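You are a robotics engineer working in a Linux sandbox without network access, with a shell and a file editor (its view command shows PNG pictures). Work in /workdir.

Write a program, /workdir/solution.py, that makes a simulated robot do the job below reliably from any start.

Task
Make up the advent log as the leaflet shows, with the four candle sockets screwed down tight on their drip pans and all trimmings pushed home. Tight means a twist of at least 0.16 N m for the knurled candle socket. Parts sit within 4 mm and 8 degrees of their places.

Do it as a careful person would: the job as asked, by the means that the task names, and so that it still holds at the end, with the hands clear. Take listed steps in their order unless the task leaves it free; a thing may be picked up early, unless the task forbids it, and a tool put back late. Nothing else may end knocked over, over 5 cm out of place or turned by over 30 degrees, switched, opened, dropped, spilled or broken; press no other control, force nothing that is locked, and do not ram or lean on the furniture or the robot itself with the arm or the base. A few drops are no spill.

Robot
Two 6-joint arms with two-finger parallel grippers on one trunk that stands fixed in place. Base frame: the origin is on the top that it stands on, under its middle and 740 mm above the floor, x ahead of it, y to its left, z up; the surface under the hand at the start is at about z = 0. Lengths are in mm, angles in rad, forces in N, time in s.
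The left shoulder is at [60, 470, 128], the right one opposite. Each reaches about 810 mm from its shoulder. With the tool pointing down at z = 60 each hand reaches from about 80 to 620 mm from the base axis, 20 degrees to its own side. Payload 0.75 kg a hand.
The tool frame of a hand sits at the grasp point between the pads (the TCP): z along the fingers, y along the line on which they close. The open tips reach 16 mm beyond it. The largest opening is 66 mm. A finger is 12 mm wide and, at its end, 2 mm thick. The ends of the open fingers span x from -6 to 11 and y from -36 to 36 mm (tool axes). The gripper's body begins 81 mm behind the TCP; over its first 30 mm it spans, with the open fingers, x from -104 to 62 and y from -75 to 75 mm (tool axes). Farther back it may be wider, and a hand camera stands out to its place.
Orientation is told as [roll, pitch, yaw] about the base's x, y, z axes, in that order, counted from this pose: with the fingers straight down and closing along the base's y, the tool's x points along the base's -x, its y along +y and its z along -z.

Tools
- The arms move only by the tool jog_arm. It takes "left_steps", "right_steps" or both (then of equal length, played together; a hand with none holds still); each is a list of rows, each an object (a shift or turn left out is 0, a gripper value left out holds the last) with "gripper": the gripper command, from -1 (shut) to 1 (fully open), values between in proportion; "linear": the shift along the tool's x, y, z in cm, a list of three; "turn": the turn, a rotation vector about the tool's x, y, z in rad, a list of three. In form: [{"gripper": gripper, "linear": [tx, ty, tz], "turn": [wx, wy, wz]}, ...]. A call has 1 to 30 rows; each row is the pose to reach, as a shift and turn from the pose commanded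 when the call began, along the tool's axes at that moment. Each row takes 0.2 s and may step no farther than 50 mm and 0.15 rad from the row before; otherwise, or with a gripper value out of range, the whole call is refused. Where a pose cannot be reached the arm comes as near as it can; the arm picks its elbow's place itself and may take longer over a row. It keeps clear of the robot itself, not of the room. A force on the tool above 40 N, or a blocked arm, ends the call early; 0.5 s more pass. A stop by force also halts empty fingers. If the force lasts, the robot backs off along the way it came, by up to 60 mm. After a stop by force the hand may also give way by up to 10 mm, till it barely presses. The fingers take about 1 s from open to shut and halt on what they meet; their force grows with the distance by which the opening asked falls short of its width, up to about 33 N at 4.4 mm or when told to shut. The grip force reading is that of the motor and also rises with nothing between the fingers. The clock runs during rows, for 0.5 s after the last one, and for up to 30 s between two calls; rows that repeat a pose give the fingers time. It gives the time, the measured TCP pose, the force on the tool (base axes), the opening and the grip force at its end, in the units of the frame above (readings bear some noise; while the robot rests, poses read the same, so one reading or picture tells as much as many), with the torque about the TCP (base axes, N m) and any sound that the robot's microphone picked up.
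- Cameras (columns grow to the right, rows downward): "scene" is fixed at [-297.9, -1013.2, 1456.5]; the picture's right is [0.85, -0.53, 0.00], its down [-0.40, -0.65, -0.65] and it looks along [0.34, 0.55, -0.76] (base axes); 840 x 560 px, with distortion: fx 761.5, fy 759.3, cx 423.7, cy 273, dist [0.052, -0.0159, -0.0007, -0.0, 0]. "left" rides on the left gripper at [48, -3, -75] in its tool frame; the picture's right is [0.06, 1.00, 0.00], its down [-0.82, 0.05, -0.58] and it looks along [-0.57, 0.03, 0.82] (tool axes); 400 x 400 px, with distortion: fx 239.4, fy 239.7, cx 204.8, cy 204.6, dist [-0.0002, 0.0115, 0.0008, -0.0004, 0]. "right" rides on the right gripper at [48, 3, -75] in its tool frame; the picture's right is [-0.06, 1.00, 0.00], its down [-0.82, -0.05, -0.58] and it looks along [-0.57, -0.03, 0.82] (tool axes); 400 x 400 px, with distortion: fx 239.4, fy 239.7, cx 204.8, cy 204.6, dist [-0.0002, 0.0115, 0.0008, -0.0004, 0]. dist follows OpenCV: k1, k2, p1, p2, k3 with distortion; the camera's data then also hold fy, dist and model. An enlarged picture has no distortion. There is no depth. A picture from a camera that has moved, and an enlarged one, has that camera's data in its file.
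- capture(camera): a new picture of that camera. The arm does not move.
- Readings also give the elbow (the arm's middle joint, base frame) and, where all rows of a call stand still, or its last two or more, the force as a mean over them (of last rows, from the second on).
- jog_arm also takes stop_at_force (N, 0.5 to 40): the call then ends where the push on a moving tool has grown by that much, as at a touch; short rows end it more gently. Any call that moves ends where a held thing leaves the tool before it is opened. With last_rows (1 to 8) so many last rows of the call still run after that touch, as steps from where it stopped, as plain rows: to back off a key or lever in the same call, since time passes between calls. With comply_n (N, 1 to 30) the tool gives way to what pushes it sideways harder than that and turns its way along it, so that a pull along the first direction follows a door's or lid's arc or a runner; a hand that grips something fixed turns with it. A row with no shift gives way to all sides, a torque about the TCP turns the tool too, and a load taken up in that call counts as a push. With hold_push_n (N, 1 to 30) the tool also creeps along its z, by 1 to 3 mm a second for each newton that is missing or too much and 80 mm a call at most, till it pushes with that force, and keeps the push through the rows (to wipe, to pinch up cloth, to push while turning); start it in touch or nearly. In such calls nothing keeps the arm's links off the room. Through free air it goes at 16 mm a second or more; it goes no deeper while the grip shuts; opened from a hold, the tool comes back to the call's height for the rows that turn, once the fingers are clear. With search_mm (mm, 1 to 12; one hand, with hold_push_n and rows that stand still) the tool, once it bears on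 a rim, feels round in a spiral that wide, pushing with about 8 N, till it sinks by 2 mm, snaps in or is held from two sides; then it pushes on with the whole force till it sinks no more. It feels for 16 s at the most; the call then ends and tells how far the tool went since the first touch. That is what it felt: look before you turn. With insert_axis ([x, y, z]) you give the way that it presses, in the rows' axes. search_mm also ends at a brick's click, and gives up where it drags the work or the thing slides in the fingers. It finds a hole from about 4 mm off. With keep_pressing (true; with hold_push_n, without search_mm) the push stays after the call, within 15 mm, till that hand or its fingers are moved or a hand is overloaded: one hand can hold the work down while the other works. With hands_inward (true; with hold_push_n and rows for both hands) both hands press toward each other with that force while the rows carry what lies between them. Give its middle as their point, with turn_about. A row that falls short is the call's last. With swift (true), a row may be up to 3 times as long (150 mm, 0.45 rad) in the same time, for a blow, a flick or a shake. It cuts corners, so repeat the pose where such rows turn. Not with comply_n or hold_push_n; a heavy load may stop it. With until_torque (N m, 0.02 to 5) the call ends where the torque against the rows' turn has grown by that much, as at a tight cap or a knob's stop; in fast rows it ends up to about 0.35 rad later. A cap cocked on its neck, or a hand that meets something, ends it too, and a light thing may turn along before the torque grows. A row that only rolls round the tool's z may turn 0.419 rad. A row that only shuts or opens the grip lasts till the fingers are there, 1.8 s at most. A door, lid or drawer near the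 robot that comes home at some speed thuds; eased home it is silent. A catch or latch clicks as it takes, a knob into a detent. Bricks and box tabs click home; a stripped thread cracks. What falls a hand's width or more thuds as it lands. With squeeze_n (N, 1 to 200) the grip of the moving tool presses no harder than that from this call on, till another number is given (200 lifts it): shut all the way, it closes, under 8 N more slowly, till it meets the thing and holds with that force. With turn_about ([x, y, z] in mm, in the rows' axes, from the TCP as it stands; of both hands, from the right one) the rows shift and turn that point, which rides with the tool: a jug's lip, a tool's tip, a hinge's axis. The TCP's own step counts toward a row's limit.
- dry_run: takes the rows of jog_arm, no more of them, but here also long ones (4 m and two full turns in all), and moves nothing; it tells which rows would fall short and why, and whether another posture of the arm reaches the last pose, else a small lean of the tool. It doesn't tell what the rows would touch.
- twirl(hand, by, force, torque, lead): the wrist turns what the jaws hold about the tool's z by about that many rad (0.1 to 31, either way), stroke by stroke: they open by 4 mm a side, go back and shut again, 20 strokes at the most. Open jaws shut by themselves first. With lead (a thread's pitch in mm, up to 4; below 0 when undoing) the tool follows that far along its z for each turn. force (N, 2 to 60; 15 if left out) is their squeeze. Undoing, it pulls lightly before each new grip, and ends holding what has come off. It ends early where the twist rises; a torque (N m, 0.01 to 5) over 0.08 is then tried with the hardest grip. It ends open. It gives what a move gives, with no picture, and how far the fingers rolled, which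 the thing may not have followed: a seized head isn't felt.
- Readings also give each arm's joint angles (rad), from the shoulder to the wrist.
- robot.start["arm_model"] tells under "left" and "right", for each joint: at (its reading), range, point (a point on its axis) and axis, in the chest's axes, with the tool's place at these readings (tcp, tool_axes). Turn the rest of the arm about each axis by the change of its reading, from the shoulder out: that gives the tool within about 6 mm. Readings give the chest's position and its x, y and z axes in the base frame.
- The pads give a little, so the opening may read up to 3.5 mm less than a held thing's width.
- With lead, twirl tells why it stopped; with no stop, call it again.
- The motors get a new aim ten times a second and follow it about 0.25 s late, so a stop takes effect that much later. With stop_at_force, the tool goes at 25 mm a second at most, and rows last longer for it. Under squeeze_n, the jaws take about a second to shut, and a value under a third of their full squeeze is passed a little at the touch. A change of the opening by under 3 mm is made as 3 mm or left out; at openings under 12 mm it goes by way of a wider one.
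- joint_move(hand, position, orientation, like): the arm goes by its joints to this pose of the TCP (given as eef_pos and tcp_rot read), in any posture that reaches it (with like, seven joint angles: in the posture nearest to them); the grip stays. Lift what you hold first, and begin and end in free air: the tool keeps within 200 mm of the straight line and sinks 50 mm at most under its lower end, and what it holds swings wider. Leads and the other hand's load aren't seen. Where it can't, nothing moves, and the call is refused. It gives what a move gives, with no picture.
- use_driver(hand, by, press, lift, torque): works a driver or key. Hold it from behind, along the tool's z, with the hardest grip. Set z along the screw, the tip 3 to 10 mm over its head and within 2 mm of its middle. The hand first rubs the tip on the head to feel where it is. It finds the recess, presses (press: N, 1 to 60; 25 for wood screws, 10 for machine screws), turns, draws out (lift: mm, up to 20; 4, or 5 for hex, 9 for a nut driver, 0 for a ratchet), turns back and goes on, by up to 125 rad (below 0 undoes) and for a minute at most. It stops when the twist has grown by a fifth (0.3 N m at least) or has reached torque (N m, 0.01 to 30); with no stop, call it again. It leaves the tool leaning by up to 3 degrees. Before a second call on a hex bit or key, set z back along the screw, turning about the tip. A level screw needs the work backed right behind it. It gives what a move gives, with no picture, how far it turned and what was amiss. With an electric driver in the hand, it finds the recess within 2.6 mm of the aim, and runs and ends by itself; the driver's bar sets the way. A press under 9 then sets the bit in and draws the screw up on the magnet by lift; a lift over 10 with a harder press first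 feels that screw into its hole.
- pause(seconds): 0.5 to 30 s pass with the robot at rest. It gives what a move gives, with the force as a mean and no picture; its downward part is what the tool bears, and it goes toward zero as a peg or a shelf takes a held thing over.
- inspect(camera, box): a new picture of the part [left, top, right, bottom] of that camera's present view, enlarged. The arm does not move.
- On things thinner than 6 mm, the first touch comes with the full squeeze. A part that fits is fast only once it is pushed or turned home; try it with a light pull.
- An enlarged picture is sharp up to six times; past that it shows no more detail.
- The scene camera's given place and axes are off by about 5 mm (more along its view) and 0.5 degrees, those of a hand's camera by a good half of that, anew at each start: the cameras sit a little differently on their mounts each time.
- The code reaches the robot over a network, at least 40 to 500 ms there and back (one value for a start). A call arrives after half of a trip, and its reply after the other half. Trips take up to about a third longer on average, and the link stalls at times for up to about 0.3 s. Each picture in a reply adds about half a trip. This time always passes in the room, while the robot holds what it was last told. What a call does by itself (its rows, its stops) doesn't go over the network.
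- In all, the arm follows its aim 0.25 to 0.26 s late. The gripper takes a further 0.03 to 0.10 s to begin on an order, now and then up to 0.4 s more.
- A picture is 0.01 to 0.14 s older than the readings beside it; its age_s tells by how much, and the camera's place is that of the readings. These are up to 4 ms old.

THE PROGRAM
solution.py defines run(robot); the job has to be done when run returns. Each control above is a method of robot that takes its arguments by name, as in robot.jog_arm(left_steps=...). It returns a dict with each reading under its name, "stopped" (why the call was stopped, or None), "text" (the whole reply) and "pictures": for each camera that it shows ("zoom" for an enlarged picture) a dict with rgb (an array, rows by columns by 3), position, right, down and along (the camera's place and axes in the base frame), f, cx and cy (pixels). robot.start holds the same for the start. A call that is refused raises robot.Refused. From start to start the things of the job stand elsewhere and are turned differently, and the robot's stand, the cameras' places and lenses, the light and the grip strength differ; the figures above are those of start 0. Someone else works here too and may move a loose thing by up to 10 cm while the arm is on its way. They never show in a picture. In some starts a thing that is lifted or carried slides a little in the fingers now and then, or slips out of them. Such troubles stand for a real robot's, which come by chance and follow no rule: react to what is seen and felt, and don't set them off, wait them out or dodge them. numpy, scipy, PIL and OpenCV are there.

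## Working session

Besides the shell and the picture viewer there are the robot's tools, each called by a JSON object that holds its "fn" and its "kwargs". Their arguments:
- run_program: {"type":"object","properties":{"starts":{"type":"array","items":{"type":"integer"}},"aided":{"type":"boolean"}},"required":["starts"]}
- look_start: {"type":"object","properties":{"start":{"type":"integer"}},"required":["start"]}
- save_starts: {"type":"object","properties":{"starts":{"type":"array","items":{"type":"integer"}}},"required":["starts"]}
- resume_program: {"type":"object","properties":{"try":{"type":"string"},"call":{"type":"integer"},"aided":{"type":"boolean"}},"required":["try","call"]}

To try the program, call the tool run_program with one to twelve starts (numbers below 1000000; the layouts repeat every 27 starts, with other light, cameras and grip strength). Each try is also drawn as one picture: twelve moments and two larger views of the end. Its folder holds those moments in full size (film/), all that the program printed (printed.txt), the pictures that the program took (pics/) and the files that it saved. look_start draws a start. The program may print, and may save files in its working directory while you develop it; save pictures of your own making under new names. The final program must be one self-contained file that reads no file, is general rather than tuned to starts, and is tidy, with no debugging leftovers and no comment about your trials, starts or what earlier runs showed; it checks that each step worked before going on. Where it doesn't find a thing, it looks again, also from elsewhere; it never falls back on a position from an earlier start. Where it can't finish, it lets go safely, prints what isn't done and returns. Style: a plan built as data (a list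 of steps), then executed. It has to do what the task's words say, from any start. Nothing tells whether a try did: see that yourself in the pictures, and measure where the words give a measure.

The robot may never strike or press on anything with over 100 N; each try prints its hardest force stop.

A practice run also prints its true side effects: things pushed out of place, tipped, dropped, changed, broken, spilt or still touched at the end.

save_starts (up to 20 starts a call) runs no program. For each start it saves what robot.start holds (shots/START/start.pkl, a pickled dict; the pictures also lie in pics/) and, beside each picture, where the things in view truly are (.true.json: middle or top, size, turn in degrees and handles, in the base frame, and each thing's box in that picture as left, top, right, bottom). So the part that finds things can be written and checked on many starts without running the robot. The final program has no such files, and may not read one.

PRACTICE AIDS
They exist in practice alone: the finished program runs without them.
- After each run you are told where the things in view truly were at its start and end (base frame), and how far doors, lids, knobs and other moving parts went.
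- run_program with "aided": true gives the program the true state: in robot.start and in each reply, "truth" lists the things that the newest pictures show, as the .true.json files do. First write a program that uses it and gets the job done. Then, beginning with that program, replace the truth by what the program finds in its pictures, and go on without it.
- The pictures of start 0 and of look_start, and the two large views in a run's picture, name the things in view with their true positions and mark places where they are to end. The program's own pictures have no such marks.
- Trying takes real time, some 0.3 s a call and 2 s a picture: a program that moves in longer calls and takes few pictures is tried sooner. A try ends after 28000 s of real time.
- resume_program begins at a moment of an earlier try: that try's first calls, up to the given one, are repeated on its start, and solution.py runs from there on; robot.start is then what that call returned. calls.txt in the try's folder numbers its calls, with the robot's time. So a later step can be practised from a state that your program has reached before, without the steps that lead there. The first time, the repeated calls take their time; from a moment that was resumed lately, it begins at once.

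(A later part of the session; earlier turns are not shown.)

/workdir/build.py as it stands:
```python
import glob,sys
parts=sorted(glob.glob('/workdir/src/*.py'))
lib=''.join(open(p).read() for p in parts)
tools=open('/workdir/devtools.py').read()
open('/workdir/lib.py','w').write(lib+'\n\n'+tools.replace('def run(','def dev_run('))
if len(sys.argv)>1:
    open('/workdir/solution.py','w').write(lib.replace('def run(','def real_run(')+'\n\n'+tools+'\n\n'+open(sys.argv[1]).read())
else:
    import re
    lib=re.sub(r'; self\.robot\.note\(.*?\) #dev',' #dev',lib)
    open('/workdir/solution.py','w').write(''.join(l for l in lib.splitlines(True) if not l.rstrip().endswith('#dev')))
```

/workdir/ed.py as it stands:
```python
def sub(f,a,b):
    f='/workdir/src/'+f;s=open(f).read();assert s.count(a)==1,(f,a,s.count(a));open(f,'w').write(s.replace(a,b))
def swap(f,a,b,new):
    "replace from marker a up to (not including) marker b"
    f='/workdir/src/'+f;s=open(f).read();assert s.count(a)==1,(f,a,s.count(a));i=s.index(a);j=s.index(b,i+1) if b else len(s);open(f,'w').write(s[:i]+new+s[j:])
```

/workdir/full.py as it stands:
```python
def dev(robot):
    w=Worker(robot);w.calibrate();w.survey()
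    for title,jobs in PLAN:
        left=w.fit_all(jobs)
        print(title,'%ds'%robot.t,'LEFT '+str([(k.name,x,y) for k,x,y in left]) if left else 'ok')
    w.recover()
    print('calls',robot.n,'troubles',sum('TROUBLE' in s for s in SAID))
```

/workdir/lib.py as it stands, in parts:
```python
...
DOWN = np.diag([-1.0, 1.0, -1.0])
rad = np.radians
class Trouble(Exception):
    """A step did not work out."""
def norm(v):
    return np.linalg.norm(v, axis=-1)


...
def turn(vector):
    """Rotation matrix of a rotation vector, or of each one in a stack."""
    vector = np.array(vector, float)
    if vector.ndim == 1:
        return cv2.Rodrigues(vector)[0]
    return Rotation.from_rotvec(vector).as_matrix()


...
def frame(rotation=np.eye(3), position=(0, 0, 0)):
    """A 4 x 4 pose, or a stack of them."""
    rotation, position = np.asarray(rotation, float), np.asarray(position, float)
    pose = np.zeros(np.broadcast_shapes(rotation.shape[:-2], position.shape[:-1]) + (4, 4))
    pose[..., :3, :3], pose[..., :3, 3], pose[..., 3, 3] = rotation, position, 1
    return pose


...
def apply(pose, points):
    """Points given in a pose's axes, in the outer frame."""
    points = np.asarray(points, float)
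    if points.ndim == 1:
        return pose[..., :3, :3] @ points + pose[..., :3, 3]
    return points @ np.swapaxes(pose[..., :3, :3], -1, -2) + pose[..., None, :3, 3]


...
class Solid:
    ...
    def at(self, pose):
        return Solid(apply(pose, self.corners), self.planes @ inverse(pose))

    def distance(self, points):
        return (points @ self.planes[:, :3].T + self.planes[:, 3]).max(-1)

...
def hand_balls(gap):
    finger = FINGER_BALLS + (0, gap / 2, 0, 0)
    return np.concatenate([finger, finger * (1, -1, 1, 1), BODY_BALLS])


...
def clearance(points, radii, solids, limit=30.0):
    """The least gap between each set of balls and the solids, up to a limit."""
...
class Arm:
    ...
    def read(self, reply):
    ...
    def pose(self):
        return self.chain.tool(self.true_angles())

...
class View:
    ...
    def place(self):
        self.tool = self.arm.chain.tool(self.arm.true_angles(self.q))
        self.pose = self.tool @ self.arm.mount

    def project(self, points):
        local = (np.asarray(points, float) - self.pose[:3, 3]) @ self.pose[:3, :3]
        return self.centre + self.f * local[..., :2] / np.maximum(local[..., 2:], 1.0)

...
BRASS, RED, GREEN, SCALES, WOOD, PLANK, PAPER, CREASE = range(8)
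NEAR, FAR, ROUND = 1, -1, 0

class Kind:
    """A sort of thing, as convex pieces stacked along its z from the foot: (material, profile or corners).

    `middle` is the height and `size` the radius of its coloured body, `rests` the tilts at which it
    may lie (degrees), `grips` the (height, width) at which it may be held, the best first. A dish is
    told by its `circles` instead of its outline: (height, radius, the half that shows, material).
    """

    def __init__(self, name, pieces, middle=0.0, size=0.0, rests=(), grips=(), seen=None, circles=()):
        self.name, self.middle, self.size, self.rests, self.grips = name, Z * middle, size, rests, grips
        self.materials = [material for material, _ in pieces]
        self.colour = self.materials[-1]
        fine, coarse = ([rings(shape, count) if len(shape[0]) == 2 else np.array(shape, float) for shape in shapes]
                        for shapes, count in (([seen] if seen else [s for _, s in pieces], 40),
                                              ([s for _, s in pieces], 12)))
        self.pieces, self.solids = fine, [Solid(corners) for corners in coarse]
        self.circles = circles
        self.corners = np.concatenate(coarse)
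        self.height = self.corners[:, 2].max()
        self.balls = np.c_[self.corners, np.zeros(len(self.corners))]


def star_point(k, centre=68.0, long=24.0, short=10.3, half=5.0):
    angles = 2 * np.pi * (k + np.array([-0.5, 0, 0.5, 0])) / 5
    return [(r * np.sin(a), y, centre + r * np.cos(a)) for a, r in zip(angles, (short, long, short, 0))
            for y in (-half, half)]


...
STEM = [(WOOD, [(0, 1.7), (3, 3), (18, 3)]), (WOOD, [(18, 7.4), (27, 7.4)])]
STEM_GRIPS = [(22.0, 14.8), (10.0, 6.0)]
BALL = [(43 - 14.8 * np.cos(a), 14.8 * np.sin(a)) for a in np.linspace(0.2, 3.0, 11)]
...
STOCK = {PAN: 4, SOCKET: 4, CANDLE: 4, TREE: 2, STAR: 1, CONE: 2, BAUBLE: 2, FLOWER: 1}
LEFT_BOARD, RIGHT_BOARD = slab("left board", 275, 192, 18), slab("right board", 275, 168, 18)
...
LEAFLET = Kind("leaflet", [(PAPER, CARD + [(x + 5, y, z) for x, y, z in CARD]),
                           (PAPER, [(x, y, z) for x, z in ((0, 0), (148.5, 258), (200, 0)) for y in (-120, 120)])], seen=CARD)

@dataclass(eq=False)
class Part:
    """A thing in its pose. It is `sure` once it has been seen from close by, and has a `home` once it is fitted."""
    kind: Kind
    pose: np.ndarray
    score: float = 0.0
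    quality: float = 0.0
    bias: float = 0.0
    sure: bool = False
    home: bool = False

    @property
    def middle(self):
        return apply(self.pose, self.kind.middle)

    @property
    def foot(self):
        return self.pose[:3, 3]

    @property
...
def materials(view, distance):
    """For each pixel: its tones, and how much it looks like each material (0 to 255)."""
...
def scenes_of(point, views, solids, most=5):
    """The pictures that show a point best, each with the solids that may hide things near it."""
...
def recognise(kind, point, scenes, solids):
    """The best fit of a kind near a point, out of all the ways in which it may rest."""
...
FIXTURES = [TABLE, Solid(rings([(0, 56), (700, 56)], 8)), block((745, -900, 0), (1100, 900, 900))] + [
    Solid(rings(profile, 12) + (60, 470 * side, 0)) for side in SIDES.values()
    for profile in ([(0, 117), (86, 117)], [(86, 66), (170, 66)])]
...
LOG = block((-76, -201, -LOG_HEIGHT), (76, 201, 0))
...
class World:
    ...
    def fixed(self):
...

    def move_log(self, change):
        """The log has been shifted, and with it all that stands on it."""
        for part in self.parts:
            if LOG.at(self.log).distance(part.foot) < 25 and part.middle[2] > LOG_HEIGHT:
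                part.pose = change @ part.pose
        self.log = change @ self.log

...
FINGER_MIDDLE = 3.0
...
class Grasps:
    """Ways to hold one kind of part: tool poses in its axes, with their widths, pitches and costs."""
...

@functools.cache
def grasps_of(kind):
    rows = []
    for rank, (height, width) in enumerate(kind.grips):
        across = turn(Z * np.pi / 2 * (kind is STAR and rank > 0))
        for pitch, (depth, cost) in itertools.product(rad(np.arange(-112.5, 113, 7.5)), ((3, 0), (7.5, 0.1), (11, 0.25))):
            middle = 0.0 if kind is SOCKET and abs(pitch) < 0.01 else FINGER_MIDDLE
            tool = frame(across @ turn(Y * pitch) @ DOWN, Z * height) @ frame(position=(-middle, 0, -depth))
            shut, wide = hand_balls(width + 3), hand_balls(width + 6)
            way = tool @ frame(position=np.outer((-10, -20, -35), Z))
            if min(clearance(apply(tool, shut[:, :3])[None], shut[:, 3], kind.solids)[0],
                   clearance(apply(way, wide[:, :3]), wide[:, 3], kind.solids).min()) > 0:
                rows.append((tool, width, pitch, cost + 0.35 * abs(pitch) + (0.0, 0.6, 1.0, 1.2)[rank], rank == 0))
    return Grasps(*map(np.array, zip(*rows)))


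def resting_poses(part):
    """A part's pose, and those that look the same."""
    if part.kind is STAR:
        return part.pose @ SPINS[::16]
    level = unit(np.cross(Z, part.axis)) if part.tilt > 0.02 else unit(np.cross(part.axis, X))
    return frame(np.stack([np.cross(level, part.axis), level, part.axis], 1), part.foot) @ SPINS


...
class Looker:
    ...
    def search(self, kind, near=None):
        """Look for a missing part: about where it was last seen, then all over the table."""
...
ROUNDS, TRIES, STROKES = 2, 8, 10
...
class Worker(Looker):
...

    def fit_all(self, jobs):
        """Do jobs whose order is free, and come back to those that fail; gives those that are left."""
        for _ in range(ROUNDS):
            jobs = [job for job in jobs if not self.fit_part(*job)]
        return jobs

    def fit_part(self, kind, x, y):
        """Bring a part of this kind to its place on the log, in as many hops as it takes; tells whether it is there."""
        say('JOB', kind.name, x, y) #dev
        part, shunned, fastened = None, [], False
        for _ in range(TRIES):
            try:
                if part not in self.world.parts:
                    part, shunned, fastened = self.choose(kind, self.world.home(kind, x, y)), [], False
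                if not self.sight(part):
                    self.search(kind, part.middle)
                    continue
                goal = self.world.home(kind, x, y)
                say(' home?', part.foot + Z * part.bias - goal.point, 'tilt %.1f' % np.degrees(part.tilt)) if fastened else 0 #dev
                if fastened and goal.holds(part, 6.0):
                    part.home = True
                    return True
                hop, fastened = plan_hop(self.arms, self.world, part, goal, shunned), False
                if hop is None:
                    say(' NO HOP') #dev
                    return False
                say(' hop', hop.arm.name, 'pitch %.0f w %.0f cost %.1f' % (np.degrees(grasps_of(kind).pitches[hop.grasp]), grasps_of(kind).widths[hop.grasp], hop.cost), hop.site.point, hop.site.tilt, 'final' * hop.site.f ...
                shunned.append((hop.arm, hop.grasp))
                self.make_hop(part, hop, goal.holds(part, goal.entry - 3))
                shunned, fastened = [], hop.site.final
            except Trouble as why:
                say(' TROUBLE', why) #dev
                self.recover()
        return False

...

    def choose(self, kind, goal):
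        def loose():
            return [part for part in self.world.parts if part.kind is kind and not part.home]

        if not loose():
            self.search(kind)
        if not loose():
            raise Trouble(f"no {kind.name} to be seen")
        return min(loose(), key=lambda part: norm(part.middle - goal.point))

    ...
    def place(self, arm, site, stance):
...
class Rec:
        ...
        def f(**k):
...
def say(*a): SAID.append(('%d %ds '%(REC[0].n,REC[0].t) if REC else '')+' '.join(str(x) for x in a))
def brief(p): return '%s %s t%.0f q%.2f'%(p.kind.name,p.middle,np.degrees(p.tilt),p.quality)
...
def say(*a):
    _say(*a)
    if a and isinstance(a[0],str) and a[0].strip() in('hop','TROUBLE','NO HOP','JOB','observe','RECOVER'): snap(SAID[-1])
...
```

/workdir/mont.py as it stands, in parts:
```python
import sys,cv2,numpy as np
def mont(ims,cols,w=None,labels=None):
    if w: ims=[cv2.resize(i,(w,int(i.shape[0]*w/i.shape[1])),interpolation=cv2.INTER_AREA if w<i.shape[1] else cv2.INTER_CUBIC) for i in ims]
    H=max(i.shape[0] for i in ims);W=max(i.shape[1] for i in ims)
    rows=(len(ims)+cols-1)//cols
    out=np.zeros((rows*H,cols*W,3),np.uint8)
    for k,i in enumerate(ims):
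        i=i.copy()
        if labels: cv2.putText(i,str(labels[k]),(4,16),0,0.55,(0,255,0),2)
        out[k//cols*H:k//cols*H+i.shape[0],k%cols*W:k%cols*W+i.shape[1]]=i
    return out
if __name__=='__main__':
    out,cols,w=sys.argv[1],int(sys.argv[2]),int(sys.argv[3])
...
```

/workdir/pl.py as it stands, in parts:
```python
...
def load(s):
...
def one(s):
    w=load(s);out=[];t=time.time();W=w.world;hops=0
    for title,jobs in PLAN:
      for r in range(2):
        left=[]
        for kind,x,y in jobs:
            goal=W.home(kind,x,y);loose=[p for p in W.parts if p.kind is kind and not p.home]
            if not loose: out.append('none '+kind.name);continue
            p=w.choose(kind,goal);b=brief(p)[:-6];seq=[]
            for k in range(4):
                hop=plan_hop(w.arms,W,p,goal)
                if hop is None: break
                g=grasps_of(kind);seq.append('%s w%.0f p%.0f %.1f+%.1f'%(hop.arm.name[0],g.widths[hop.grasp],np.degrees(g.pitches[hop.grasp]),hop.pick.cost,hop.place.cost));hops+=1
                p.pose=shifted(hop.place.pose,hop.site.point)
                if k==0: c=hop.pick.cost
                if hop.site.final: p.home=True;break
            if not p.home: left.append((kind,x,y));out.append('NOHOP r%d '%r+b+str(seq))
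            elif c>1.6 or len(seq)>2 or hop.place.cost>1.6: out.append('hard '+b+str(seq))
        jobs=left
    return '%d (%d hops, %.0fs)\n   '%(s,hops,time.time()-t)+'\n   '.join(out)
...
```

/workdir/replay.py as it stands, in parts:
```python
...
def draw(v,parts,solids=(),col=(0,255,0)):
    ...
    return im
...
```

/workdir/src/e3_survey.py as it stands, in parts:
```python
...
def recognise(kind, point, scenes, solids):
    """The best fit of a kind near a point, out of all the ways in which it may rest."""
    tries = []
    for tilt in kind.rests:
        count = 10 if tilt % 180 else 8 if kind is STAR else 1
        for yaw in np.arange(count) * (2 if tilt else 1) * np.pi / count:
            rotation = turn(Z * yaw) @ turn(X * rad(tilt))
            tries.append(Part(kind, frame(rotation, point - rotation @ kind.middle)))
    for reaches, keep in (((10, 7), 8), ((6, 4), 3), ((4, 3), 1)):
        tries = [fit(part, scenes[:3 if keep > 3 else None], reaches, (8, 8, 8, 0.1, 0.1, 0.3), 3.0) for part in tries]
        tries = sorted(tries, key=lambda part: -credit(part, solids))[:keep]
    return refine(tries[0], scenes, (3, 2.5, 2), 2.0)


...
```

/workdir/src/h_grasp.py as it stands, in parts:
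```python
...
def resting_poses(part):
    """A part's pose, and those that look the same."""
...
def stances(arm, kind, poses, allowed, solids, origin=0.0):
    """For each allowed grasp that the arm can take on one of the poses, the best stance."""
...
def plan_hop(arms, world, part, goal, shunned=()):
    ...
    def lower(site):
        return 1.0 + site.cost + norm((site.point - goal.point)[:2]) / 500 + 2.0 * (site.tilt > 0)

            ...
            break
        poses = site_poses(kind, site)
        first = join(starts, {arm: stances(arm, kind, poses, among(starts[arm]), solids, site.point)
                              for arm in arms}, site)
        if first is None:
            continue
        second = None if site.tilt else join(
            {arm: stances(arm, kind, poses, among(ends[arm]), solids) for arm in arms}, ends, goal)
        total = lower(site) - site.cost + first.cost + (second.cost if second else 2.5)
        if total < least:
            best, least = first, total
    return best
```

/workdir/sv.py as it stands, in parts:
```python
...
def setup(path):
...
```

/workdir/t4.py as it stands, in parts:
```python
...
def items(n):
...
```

```bash
cd /workdir && cat > x1.py <<'E'
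from ed import *
sub('e1_parts.py','''class Kind:
''','''@dataclass
class Grip:
    """Where a part may be held; one that costs nothing also serves to fit it.

    The fingers close along the part's y, tipped by one of `skews` toward its axis and turned by one of `spins` about it.
    """
    height: float
    width: float
    cost: float = 0.0
    skews: tuple = (0,)
    spins: tuple = (0,)


class Kind:
''')
sub('e1_parts.py','''    may lie (degrees), `grips` the (height, width) at which it may be held, the best first. A dish is
    told by its `circles` instead of its outline: (height, radius, the half that shows, material).''','''    may lie (degrees). A dish is told by its `circles` instead of its outline: (height, radius, the
    half that shows, material).''')
swap('e1_parts.py','STEM_GRIPS = ','STOCK = ','''STEM_GRIPS = [Grip(22, 14.8, 0.6), Grip(10, 6, 1.0)]
STAR_GRIPS = [Grip(height, width, cost, spins=(90, 78, 102, 66, 114, 54, 126))
              for height, width, cost in ((38, 6, 0.6), (22, 14.8, 0.8), (10, 6, 1.2))]
BALL = [(43 - 14.8 * np.cos(a), 14.8 * np.sin(a)) for a in np.linspace(0.2, 3.0, 11)]
PAN = Kind("drip pan", [(BRASS, [(0, 8), (4, 27), (11, 27)])], 6, 27, (0, 30), [Grip(7.5, 54)],
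           circles=[(11, 26.7, FAR, BRASS), (11, 26.4, NEAR, CREASE), (4.2, 27, NEAR, CREASE), (3.8, 25, FAR, CREASE),
                    (1.5, 3.35, ROUND, CREASE)])
SOCKET = Kind("socket", [(BRASS, [(0, 8.1), (10.5, 8.1)]), (BRASS, [(10.5, 8.3), (14.3, 13), (23, 13.7), (35, 13.1)])],
              21, 14, (90, 0, 180), [Grip(23, 27.4), Grip(4, 16.2, 0.6), Grip(17.5, 35, 0.3, (-90, 90))])
CANDLE = Kind("candle", [(RED, [(0, 10.5), (91.5, 10.5), (102, 1.5)])], 58, 11, (0, 90),
              [Grip(56, 21), Grip(80, 21, 0.6), Grip(14, 21, 1.0)])
TREE = Kind("tree", STEM + [(GREEN, [(36, 15.5), (38.5, 16), (93.5, 1.7)])], 54, 13, (0, 104, 40),
            [Grip(42, 32), Grip(58, 25, 0.6), Grip(72, 17.5, 1.0)] + STEM_GRIPS)
STAR = Kind("star", STEM + [(WOOD, [(27, 3), (58, 3)])] + [(BRASS, star_point(k)) for k in range(5)], 68, 14,
            (0, 92, 40), [Grip(70, 10)] + STAR_GRIPS)
CONE = Kind("pine cone", STEM + [(SCALES, [(27.5, 12), (33.5, 16.8), (43, 17.6), (57, 13.7), (67, 5.3)])], 46, 17,
            (0, 90, 40, 118),
            [Grip(42, 35), Grip(42, 37, 0.5, (-25, 25)), Grip(44.5, 41, 0.9, (-50, 50))] + STEM_GRIPS)
BAUBLE = Kind("bauble", STEM + [(RED, BALL)], 43, 14, (0, 73, 40),
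              [Grip(43, 29.6), Grip(43, 29.6, 0.4, (-22, 22, -44, 44))] + STEM_GRIPS)
FLOWER = Kind("poinsettia", STEM + [(RED, [(35, 6), (41, 23.6), (48, 13)])], 42, 22, (0, 58, 150, 180),
              [Grip(41, 50)] + STEM_GRIPS)
''')
swap('h_grasp.py','@functools.cache','def resting_poses','''@functools.cache
def grasps_of(kind):
    rows, depths = [], ((7.5, 0.1), (11, 0.25), (3, 0))
    pitches = rad(np.r_[np.arange(-112.5, 113, 7.5), np.outer((-1, 1), (125, 137, 150, 165)).ravel(), 180])
    for grip in kind.grips:
        for skew, spin in itertools.product(rad(grip.skews), rad(grip.spins)):
            plain = not skew and spin == rad(grip.spins[0])
            for pitch, (depth, cost) in itertools.product(pitches if plain else rad(np.r_[-135:-44:15, 45:136:15]),
                                                          depths[:None if plain else 2]):
                middle = 0.0 if kind is SOCKET and abs(pitch) < 0.01 else FINGER_MIDDLE
                facing = turn(Z * spin) @ turn(X * skew) @ turn(Y * pitch) @ DOWN
                tool = frame(facing, Z * grip.height) @ frame(position=(-middle, 0, -depth))
                shut, wide = hand_balls(grip.width + 3), hand_balls(grip.width + 6)
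                way = tool @ frame(position=np.outer((-10, -20, -35), Z))
                if min(clearance(apply(tool, shut[:, :3])[None], shut[:, 3], kind.solids)[0],
                       clearance(apply(way, wide[:, :3]), wide[:, 3], kind.solids).min()) > 0:
                    rows.append((tool, grip.width, pitch, grip.cost + cost + 0.35 * abs(pitch) + 0.1 * (not plain),
                                 not grip.cost))
    return Grasps(*map(np.array, zip(*rows)))


''')
swap('j_work.py','    def fit_all','    def fit_part','''    def fit_all(self, jobs):
        """Do jobs whose order is free, and come back to those that fail; gives those that are left.

        Parts that lie close beside the log go first, before others stand in their way.
        """
        for _ in range(ROUNDS):
            waiting, jobs = list(jobs), []
            while waiting:
                job = min(waiting, key=lambda job: min(map(self.world.elbow_room, self.world.loose(job[0])), default=np.inf))
                waiting.remove(job)
                if not self.fit_part(*job):
                    jobs.append(job)
        return jobs

''')
swap('j_work.py','    def choose','    def grasp','''    def choose(self, kind, goal):
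        if not self.world.loose(kind):
            self.search(kind)
        if not self.world.loose(kind):
            raise Trouble(f"no {kind.name} to be seen")
        return min(self.world.loose(kind), key=lambda part: (self.world.elbow_room(part), norm(part.middle - goal.point)))

''')
sub('g_world.py','''    def move_log(''','''    def loose(self, kind):
        return [part for part in self.parts if part.kind is kind and not part.home]

    def elbow_room(self, part):
        """How far a part lies from the log, as far as that matters, or much more if it was found to be stuck."""
        return min(LOG.at(self.log).distance(part.middle), 70.0) + 100.0 * part.stuck

    def move_log(''')
sub('e1_parts.py','''    home: bool = False
''','''    home: bool = False
    stuck: int = 0
''')
sub('j_work.py','''                    say(' NO HOP') #dev
''','''                    say(' NO HOP') #dev
                    part.stuck += 1
''')
E
python3 - < x1.py; python3 - <<'E'
s=open('/workdir/pl.py').read()
a=s.index("        left=[]\n");b=s.index("            goal=W.home")
s=s[:a]+"        left=[];jobs=list(jobs)\n        while jobs:\n            job=min(jobs,key=lambda job: min(map(W.elbow_room,W.loose(job[0])),default=np.inf));jobs.remove(job);kind,x,y=job\n"+s[b:]
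s=s.replace("if not p.home: left","if not p.home: p.stuck+=1;left").replace("elif c>1.6 or len(seq)>2 or hop.place.cost>1.6","elif c>1.4 or len(seq)>3 or hop.place.cost>1.4")
open('/workdir/pl.py','w').write(s)
E
python3 build.py full.py; python3 -c "
from lib import *
import time
for k in STOCK:
    t=time.time();g=grasps_of(k);print(k.name,len(g.costs),dict(zip(*np.unique(g.widths,return_counts=True))),round(time.time()-t,1))" | sed 's/np.float64//g;s/np.int64//g'; OMP_NUM_THREADS=1 python3 pl.py
```

```text
drip pan 120 {(54): (120)} 0.0
socket 205 {(16.2): (29), (27.4): (120), (35.0): (56)} 0.1
candle 340 {(21): (340)} 0.1
tree 382 {(6.0): (15), (14.8): (54), (17.5): (95), (25.0): (98), (32.0): (120)} 0.2
star 420 {(6.0): (94), (10.0): (120), (14.8): (206)} 0.8
pine cone 230 {(6.0): (15), (14.8): (1), (35.0): (120), (37.0): (56), (41.0): (38)} 0.2
bauble 260 {(6.0): (15), (14.8): (53), (29.6): (192)} 0.2
poinsettia 185 {(6.0): (15), (14.8): (53), (50.0): (117)} 0.1
0 (31 hops, 19s)
   hard tree [ 521. -244.   15.] t105['r w18 p-82 3.2+0.5', 'l w32 p0 0.1+0.1']
1 (28 hops, 16s)
   
2 (28 hops, 13s)
   
3 (28 hops, 19s)
   hard socket [276. 343.  32.] t90['l w27 p-82 2.4+0.3', 'l w27 p0 0.1+0.1']
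   NOHOP r0 star [560. 294.  -4.] t12[]
   NOHOP r1 star [560. 294.  -4.] t12[]
4 (28 hops, 12s)
   hard tree [ 439. -160.   13.] t105['r w6 p105 1.9+0.2', 'l w32 p45 0.4+0.3', 'l w32 p0 0.1+0.1']
5 (26 hops, 14s)
   NOHOP r0 tree [ 392. -212.   12.] t104[]
   NOHOP r1 tree [ 392. -212.   12.] t104[]
6 (27 hops, 15s)
   NOHOP r0 star [ 591. -263.    7.] t91[]
   NOHOP r1 star [ 591. -263.    7.] t91[]
7 (30 hops, 15s)
   
8 (28 hops, 17s)
   none star
9 (28 hops, 16s)
   
10 (31 hops, 16s)
   
11 (33 hops, 18s)
   
12 (28 hops, 14s)
   
13 (28 hops, 10s)
   
14 (30 hops, 14s)
   
15 (28 hops, 12s)
   hard socket [486.  63.  14.] t88['r w27 p53 3.6+0.3', 'r w27 p0 0.1+0.1']
16 (28 hops, 12s)
   
17 (28 hops, 10s)
   hard drip pan [191. 427.   4.] t0['l w54 p7 2.4+0.1']
   none pine cone
18 (27 hops, 14s)
   hard socket [524. 371.  14.] t90['l w27 p-82 3.3+0.3', 'l w27 p0 0.1+0.1']
   hard socket [175. 394.  14.] t88['l w27 p-75 1.5+0.3', 'l w27 p0 0.1+0.1']
19 (29 hops, 13s)
   
20 (31 hops, 18s)
   
21 (29 hops, 15s)
   hard bauble [ 111. -289.   15.] t73['r w30 p-45 1.5+0.7', 'l w30 p0 0.1+0.1']
22 (30 hops, 14s)
   hard tree [ 501. -201.   11.] t104['r w15 p-82 1.6+2.9', 'l w32 p0 0.1+0.1']
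23 (29 hops, 16s)
   hard star [ 650. -260.    6.] t92['r w6 p-90 1.4+2.6', 'l w10 p-7 0.1+0.1']
24 (29 hops, 15s)
   hard socket [427. 229.  15.] t85['l w35 p75 2.2+0.1', 'r w27 p30 0.5+0.2', 'r w27 p0 0.1+0.1']
   none pine cone
25 (28 hops, 13s)
   
26 (31 hops, 14s)
   hard tree [ 465. -216.   12.] t104['r w15 p-82 2.1+2.9', 'l w32 p0 0.1+0.1']
```

```bash
cd /workdir && cat > x1.py <<'E'
from ed import *
sub('h_grasp.py','/ 500 + 2.0 * (site.tilt > 0)','/ 500 + 2.6 * (site.tilt > 0)')
sub('h_grasp.py','(second.cost if second else 2.5)','(second.cost if second else 0.4 if site.tilt else 2.5)')
E
python3 - < x1.py; python3 build.py full.py; cat > k7.py <<'E'
from st import *
from pl import load
for s,K,c in ((5,TREE,(392,-212)),(6,STAR,(591,-263))):
    w=load(s);p=min([p for p in w.world.parts if p.kind is K],key=lambda p:norm(p.middle[:2]-c));g=grasps_of(K);print(brief(p),p.bias,'axis',p.axis,w.world.log[:2,3],[ (f.foot,np.degrees(f.pose[1,0]).round(1)) for f in w.world.fixtures.values()])
    W=w.world;sets={'table':FIXTURES,'log':[LOG.at(W.log)],'board':W.fixtures[RIGHT_BOARD].solids,'leaf':W.fixtures[LEAFLET].solids,'parts':[s for o in W.parts if o is not p for s in o.solids],'blocks':W.fixed()[len(FIXTURES)+1:len(FIXTURES)+4]}
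    for k in sets:
      for a in w.arms:
        st=stances(a,K,resting_poses(p),np.ones(len(g.costs),bool),[s for j in sets if j!=k for s in sets[j]])
        print('without',k,a.name,[(g.widths[j],np.degrees(g.pitches[j]).round(),round(v.cost,1)) for j,v in sorted(st.items(),key=lambda e:e[1].cost)][:5])
E
python3 k7.py | sed 's/np.float64//g'
```

```text
tree [ 392.26 -212.45   11.77] t104 q0.36 1.0 axis [ 0.91 -0.34 -0.24] [378.2   10.39] [(array([365.86, 342.87,  -0.  ]), (-0.2)), (array([ 365.64, -312.42,   -0.  ]), (-0.1)), (array([531.  ,  10.68,   0.  ]), (0.1))]
without table left []
without table right []
without log left [((6.0), (150.0), (1.1)), ((6.0), (-150.0), (1.1)), ((6.0), (137.0), (1.2)), ((6.0), (-137.0), (1.3))]
without log right [((14.8), (-105.0), (0.1)), ((14.8), (-105.0), (0.1)), ((6.0), (-105.0), (0.1)), ((14.8), (-98.0), (0.1)), ((14.8), (-98.0), (0.1))]
without board left []
without board right [((17.5), (-75.0), (0.5)), ((17.5), (-82.0), (0.6)), ((17.5), (75.0), (0.7)), ((17.5), (82.0), (0.9)), ((17.5), (-90.0), (1.0))]
without leaf left []
without leaf right []
without parts left []
without parts right []
without blocks left []
without blocks right []
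star [ 590.87 -263.01    6.52] t91 q0.38 -0.0 axis [-0.98 -0.19 -0.02] [379.41  13.11] [(array([366.21, 344.56,  -0.  ]), (0.1)), (array([ 368.  , -308.18,   -0.  ]), (0.1)), (array([532.09,  14.32,   0.  ]), (0.2))]
without table left []
without table right [((14.8), (75.0), (0.3)), ((14.8), (75.0), (0.3)), ((6.0), (75.0), (0.3)), ((14.8), (75.0), (0.6)), ((14.8), (75.0), (0.6))]
without log left []
without log right []
without board left []
without board right []
without leaf left []
without leaf right [((6.0), (75.0), (0.2)), ((14.8), (75.0), (0.2)), ((14.8), (68.0), (0.2)), ((14.8), (-68.0), (0.2)), ((6.0), (82.0), (0.3))]
without parts left []
without parts right []
without blocks left []
without blocks right []
```

```bash
cd /workdir && cat replay.py | head -60; grep -h "found star" runs/02[3456]_start*/log.txt | cut -c1-80
```

```text
"dev: rebuild arms and views from a recording"
import pickle,sys
from lib import *
from mont import mont
np.set_printoptions(precision=2,suppress=True,linewidth=200)
class Fake:
    def __init__(s,start): s.start=start
def load(path,keep=lambda tag,n:True):
    start,log=pickle.load(open(path+'/rec.pkl','rb'))
    rb=Fake(start);arms={n:Arm(rb,n) for n in SIDES};views=[]
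    for name,k,r,tag,n in log:
        for a in arms.values():
            if a.name+'_joint angles' in r: a.read(r)
        if name=='inspect' and k['camera'] in arms and keep(tag,n):
            r['pictures']['zoom']['rgb']=rgb_of(path.removesuffix('/s'),r['pictures']['zoom']);a=arms[k['camera']];v=View(r['pictures']['zoom'],a);v.tag=tag;v.n=n;v.reply=a.reply;v.pic=r['pictures']['zoom'];v.box=k['box'];views.append(v)
    return start,log,arms,views
def calibrated(path):
    import os
    start,log,arms,views=load(path);c=Calibration(arms.values());f=path+'/cal.pkl'
    if os.path.exists(f): c.values=pickle.load(open(f,'rb'));c.use(c.values)
    else:
        for v in views:
            if v.tag=='cal': v.place();c.add(v)
        solve=c.solve;c.solve=lambda:0
        for v in views:
            if v.tag=='survey': v.place();c.add(v)
        solve();pickle.dump(c.values,open(f,'wb'))
    for v in views: v.place()
    return start,log,arms,views,c
KN={'pan':PAN,'socket':SOCKET,'candle':CANDLE,'tree':TREE,'star':STAR,'cone':CONE,'bauble':BAUBLE,'poinsettia':FLOWER}
def greys(arms,views):
    for a in arms.values():
        vs=[v for v in views if v.arm is a and v.tag in('cal','survey')]
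        if vs: a.grey=grey_of(vs)
def draw(v,parts,solids=(),col=(0,255,0)):
    im=np.ascontiguousarray(v.rgb[...,::-1])
    for p in parts:
        for u in outline(p.kind,p.pose,v,in_the_way(v,p.middle,solids),1.5)[1]: cv2.circle(im,np.round(u*8).astype(int),7,col,-1,cv2.LINE_AA,3)
    return im
class Tape:
    "feeds recorded replies back, in order"
    class Refused(Exception): pass
    def __init__(s,path): s.start,s.log=pickle.load(open(path+'/rec.pkl','rb'));s.i=0;s.tag=None;s.truth=s.start.get('truth')
    def __getattr__(s,name):
        def f(**k):
            e=s.log[s.i];s.i+=1;assert e[0]==name,(e[0],name,s.i);s.truth=e[2].get('truth',s.truth);return e[2]
        return f
91 113s  found star [ 461.1 -277.2   74.4] t0 q0.37 s78
90 114s  found star [ 540.  -238.7    6.3] t92 q0.19 s61
89 111s  found star [ 438.5 -191.7   54.9] t38 q0.24 s38
92 129s  found star [ 439.1 -262.7   73.6] t0 q0.35 s74
89 116s  found star [ 495.  -197.9    7.2] t91 q0.26 s81
89 136s  found star [ 561.  -359.5    6.2] t92 q0.16 s51
89 107s  found star [ 457.4 -226.8   73.9] t0 q0.34 s75
90 110s  found star [ 513.  -220.4    6.4] t92 q0.21 s64
91 126s  found star [ 556.7 -226.3    7.2] t93 q0.14 s38
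91 154s  found star [ 655.5 -383.5    6.4] t92 q0.14 s41
91 149s  found star [ 583.5 -370.9    6.5] t92 q0.18 s63
90 127s  found star [ 461.3 -273.2   73.2] t0 q0.28 s61
90 140s  found star [559.7 294.1  -3.8] t12 q0.13 s10
90 111s  found star [ 590.4 -263.3    8.1] t92 q0.19 s53
90 110s  found star [ 568.6 -265.     7.7] t91 q0.13 s43
90 119s  found star [ 476.2 -151.8    7.2] t91 q0.25 s79
90 116s  found star [ 473.2 -107.8    7.2] t91 q0.19 s55
91 134s  found star [ 583.5 -334.8    6.5] t93 q0.15 s47
90 117s  found star [ 649.6 -261.     6.3] t92 q0.13 s50
90 112s  found star [ 578.8 -344.2    8.1] t89 q0.16 s49
90 120s  found star [ 465.8 -274.    73.4] t0 q0.36 s93
91 114s  found star [ 626.2 -340.4    6.4] t92 q0.17 s60
91 137s  found star [ 566.  -372.6    6.4] t92 q0.20 s56
90 107s  found star [ 641.9 -192.5   36.1] t60 q0.11 s30
90 136s  found star [ 492.9 -173.1    6.6] t88 q0.24 s47
90 106s  found star [ 638.7 -350.3    7.2] t92 q0.16 s57
```

```bash
cd /workdir && cat > k8.py <<'E'
from replay import *
from sv import setup
ims=[];lab=[]
for run,c in (('024_start3',(652,-306,7)),('024_start8',(607,-280,7)),('025_start23',(650,-261,6))):
    start,arms,views,w=setup('runs/'+run);c=np.array(c,float)
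    sc=scenes_of(c,views,w.fixed(),6);p=recognise(STAR,c,sc[:5],w.fixed());print(run,brief(p),p.score)
    for v,s in (sc+sc)[:4]:
        u=v.project(c);r=int(70*v.f/norm(v.pose[:3,3]-c));im=draw(v,[p],s);m=materials(v,v.pose[2,3])[1]
        cut=lambda a:cv2.resize(cv2.getRectSubPix(a,(2*r,2*r),tuple(map(float,u))),(240,240))
        ims+=[cut(np.ascontiguousarray(v.rgb[...,::-1])),cut(np.ascontiguousarray(np.dstack([m[4],m[0],m[0]])))];lab+=[run,'']
cv2.imwrite('v/a.png',mont(ims,8,240,lab))
E
python3 k8.py
```

```text
024_start3 star [ 652.11 -298.01    3.17] t44 q0.06 7.536792446141509
024_start8 star [ 616.38 -280.46    6.01] t25 q0.08 9.068623544725728
025_start23 star [ 649.55 -260.96    5.31] t92 q0.14 49.91343907891373
```

View /workdir/v/a.png

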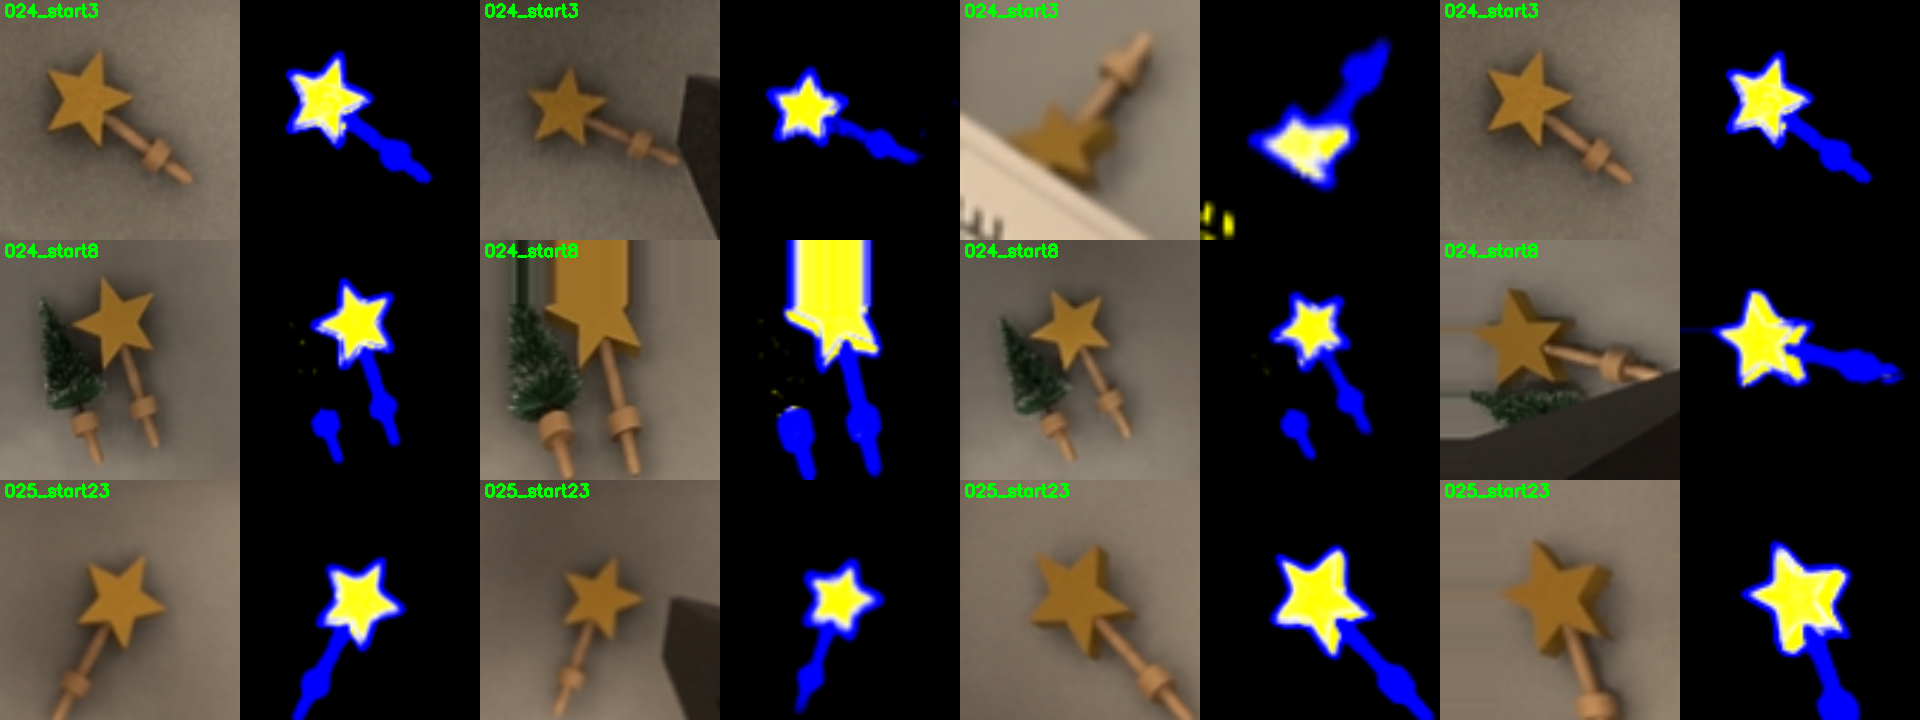

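```bash
cd /workdir && cat > x1.py <<'E'
from ed import *
sub('e3_survey.py','count = 10 if tilt % 180 else 8 if kind is STAR else 1','count = (25 if tilt > 60 else 8) if kind is STAR else 10 if tilt % 180 else 1')
E
python3 - < x1.py; python3 build.py full.py; cat > k8.py <<'E'
from replay import *
from sv import setup
rng=np.random.default_rng(0)
for run,c in (('024_start3',(660,-290,7)),('024_start8',(616,-280,7)),('025_start23',(650,-261,6)),('026_start11',(647,-187,6)),('024_start7',(569,-265,6))):
    start,arms,views,w=setup('runs/'+run)
    for k in range(4):
        d=np.array(c)+np.r_[rng.normal(0,3,2),3]
        sc=scenes_of(d,views,w.fixed());p=recognise(STAR,d,sc,w.fixed());print(run,brief(p),round(p.score))
E
python3 k8.py
```

```text
024_start3 star [ 657.99 -286.99    7.85] t91 q0.10 27
024_start3 star [ 658.   -286.99    7.83] t91 q0.10 27
024_start3 star [ 658.12 -287.16    7.13] t91 q0.11 35
024_start3 star [ 658.   -286.99    7.82] t91 q0.10 27
024_start8 star [ 624.65 -275.52    5.2 ] t92 q0.13 41
024_start8 star [ 624.65 -275.52    5.19] t92 q0.13 41
024_start8 star [ 616.57 -279.99    5.36] t24 q0.08 9
024_start8 star [ 624.59 -275.51    5.12] t93 q0.18 56
025_start23 star [ 649.56 -260.96    5.31] t92 q0.14 50
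025_start23 star [ 649.56 -260.95    5.31] t92 q0.14 50
025_start23 star [ 649.56 -260.95    5.3 ] t92 q0.14 50
025_start23 star [ 649.56 -260.96    5.3 ] t92 q0.14 50
026_start11 star [ 645.44 -187.9    13.65] t93 q0.10 31
026_start11 star [ 645.43 -187.91   13.7 ] t93 q0.11 31
026_start11 star [ 645.42 -187.94   13.77] t93 q0.11 31
026_start11 star [ 645.43 -187.93   13.72] t93 q0.11 31
024_start7 star [ 568.56 -265.04    6.75] t91 q0.13 43
024_start7 star [ 568.56 -265.04    6.74] t91 q0.13 43
024_start7 star [ 568.56 -265.04    6.75] t91 q0.13 43
024_start7 star [ 568.56 -265.04    6.75] t91 q0.13 43
```

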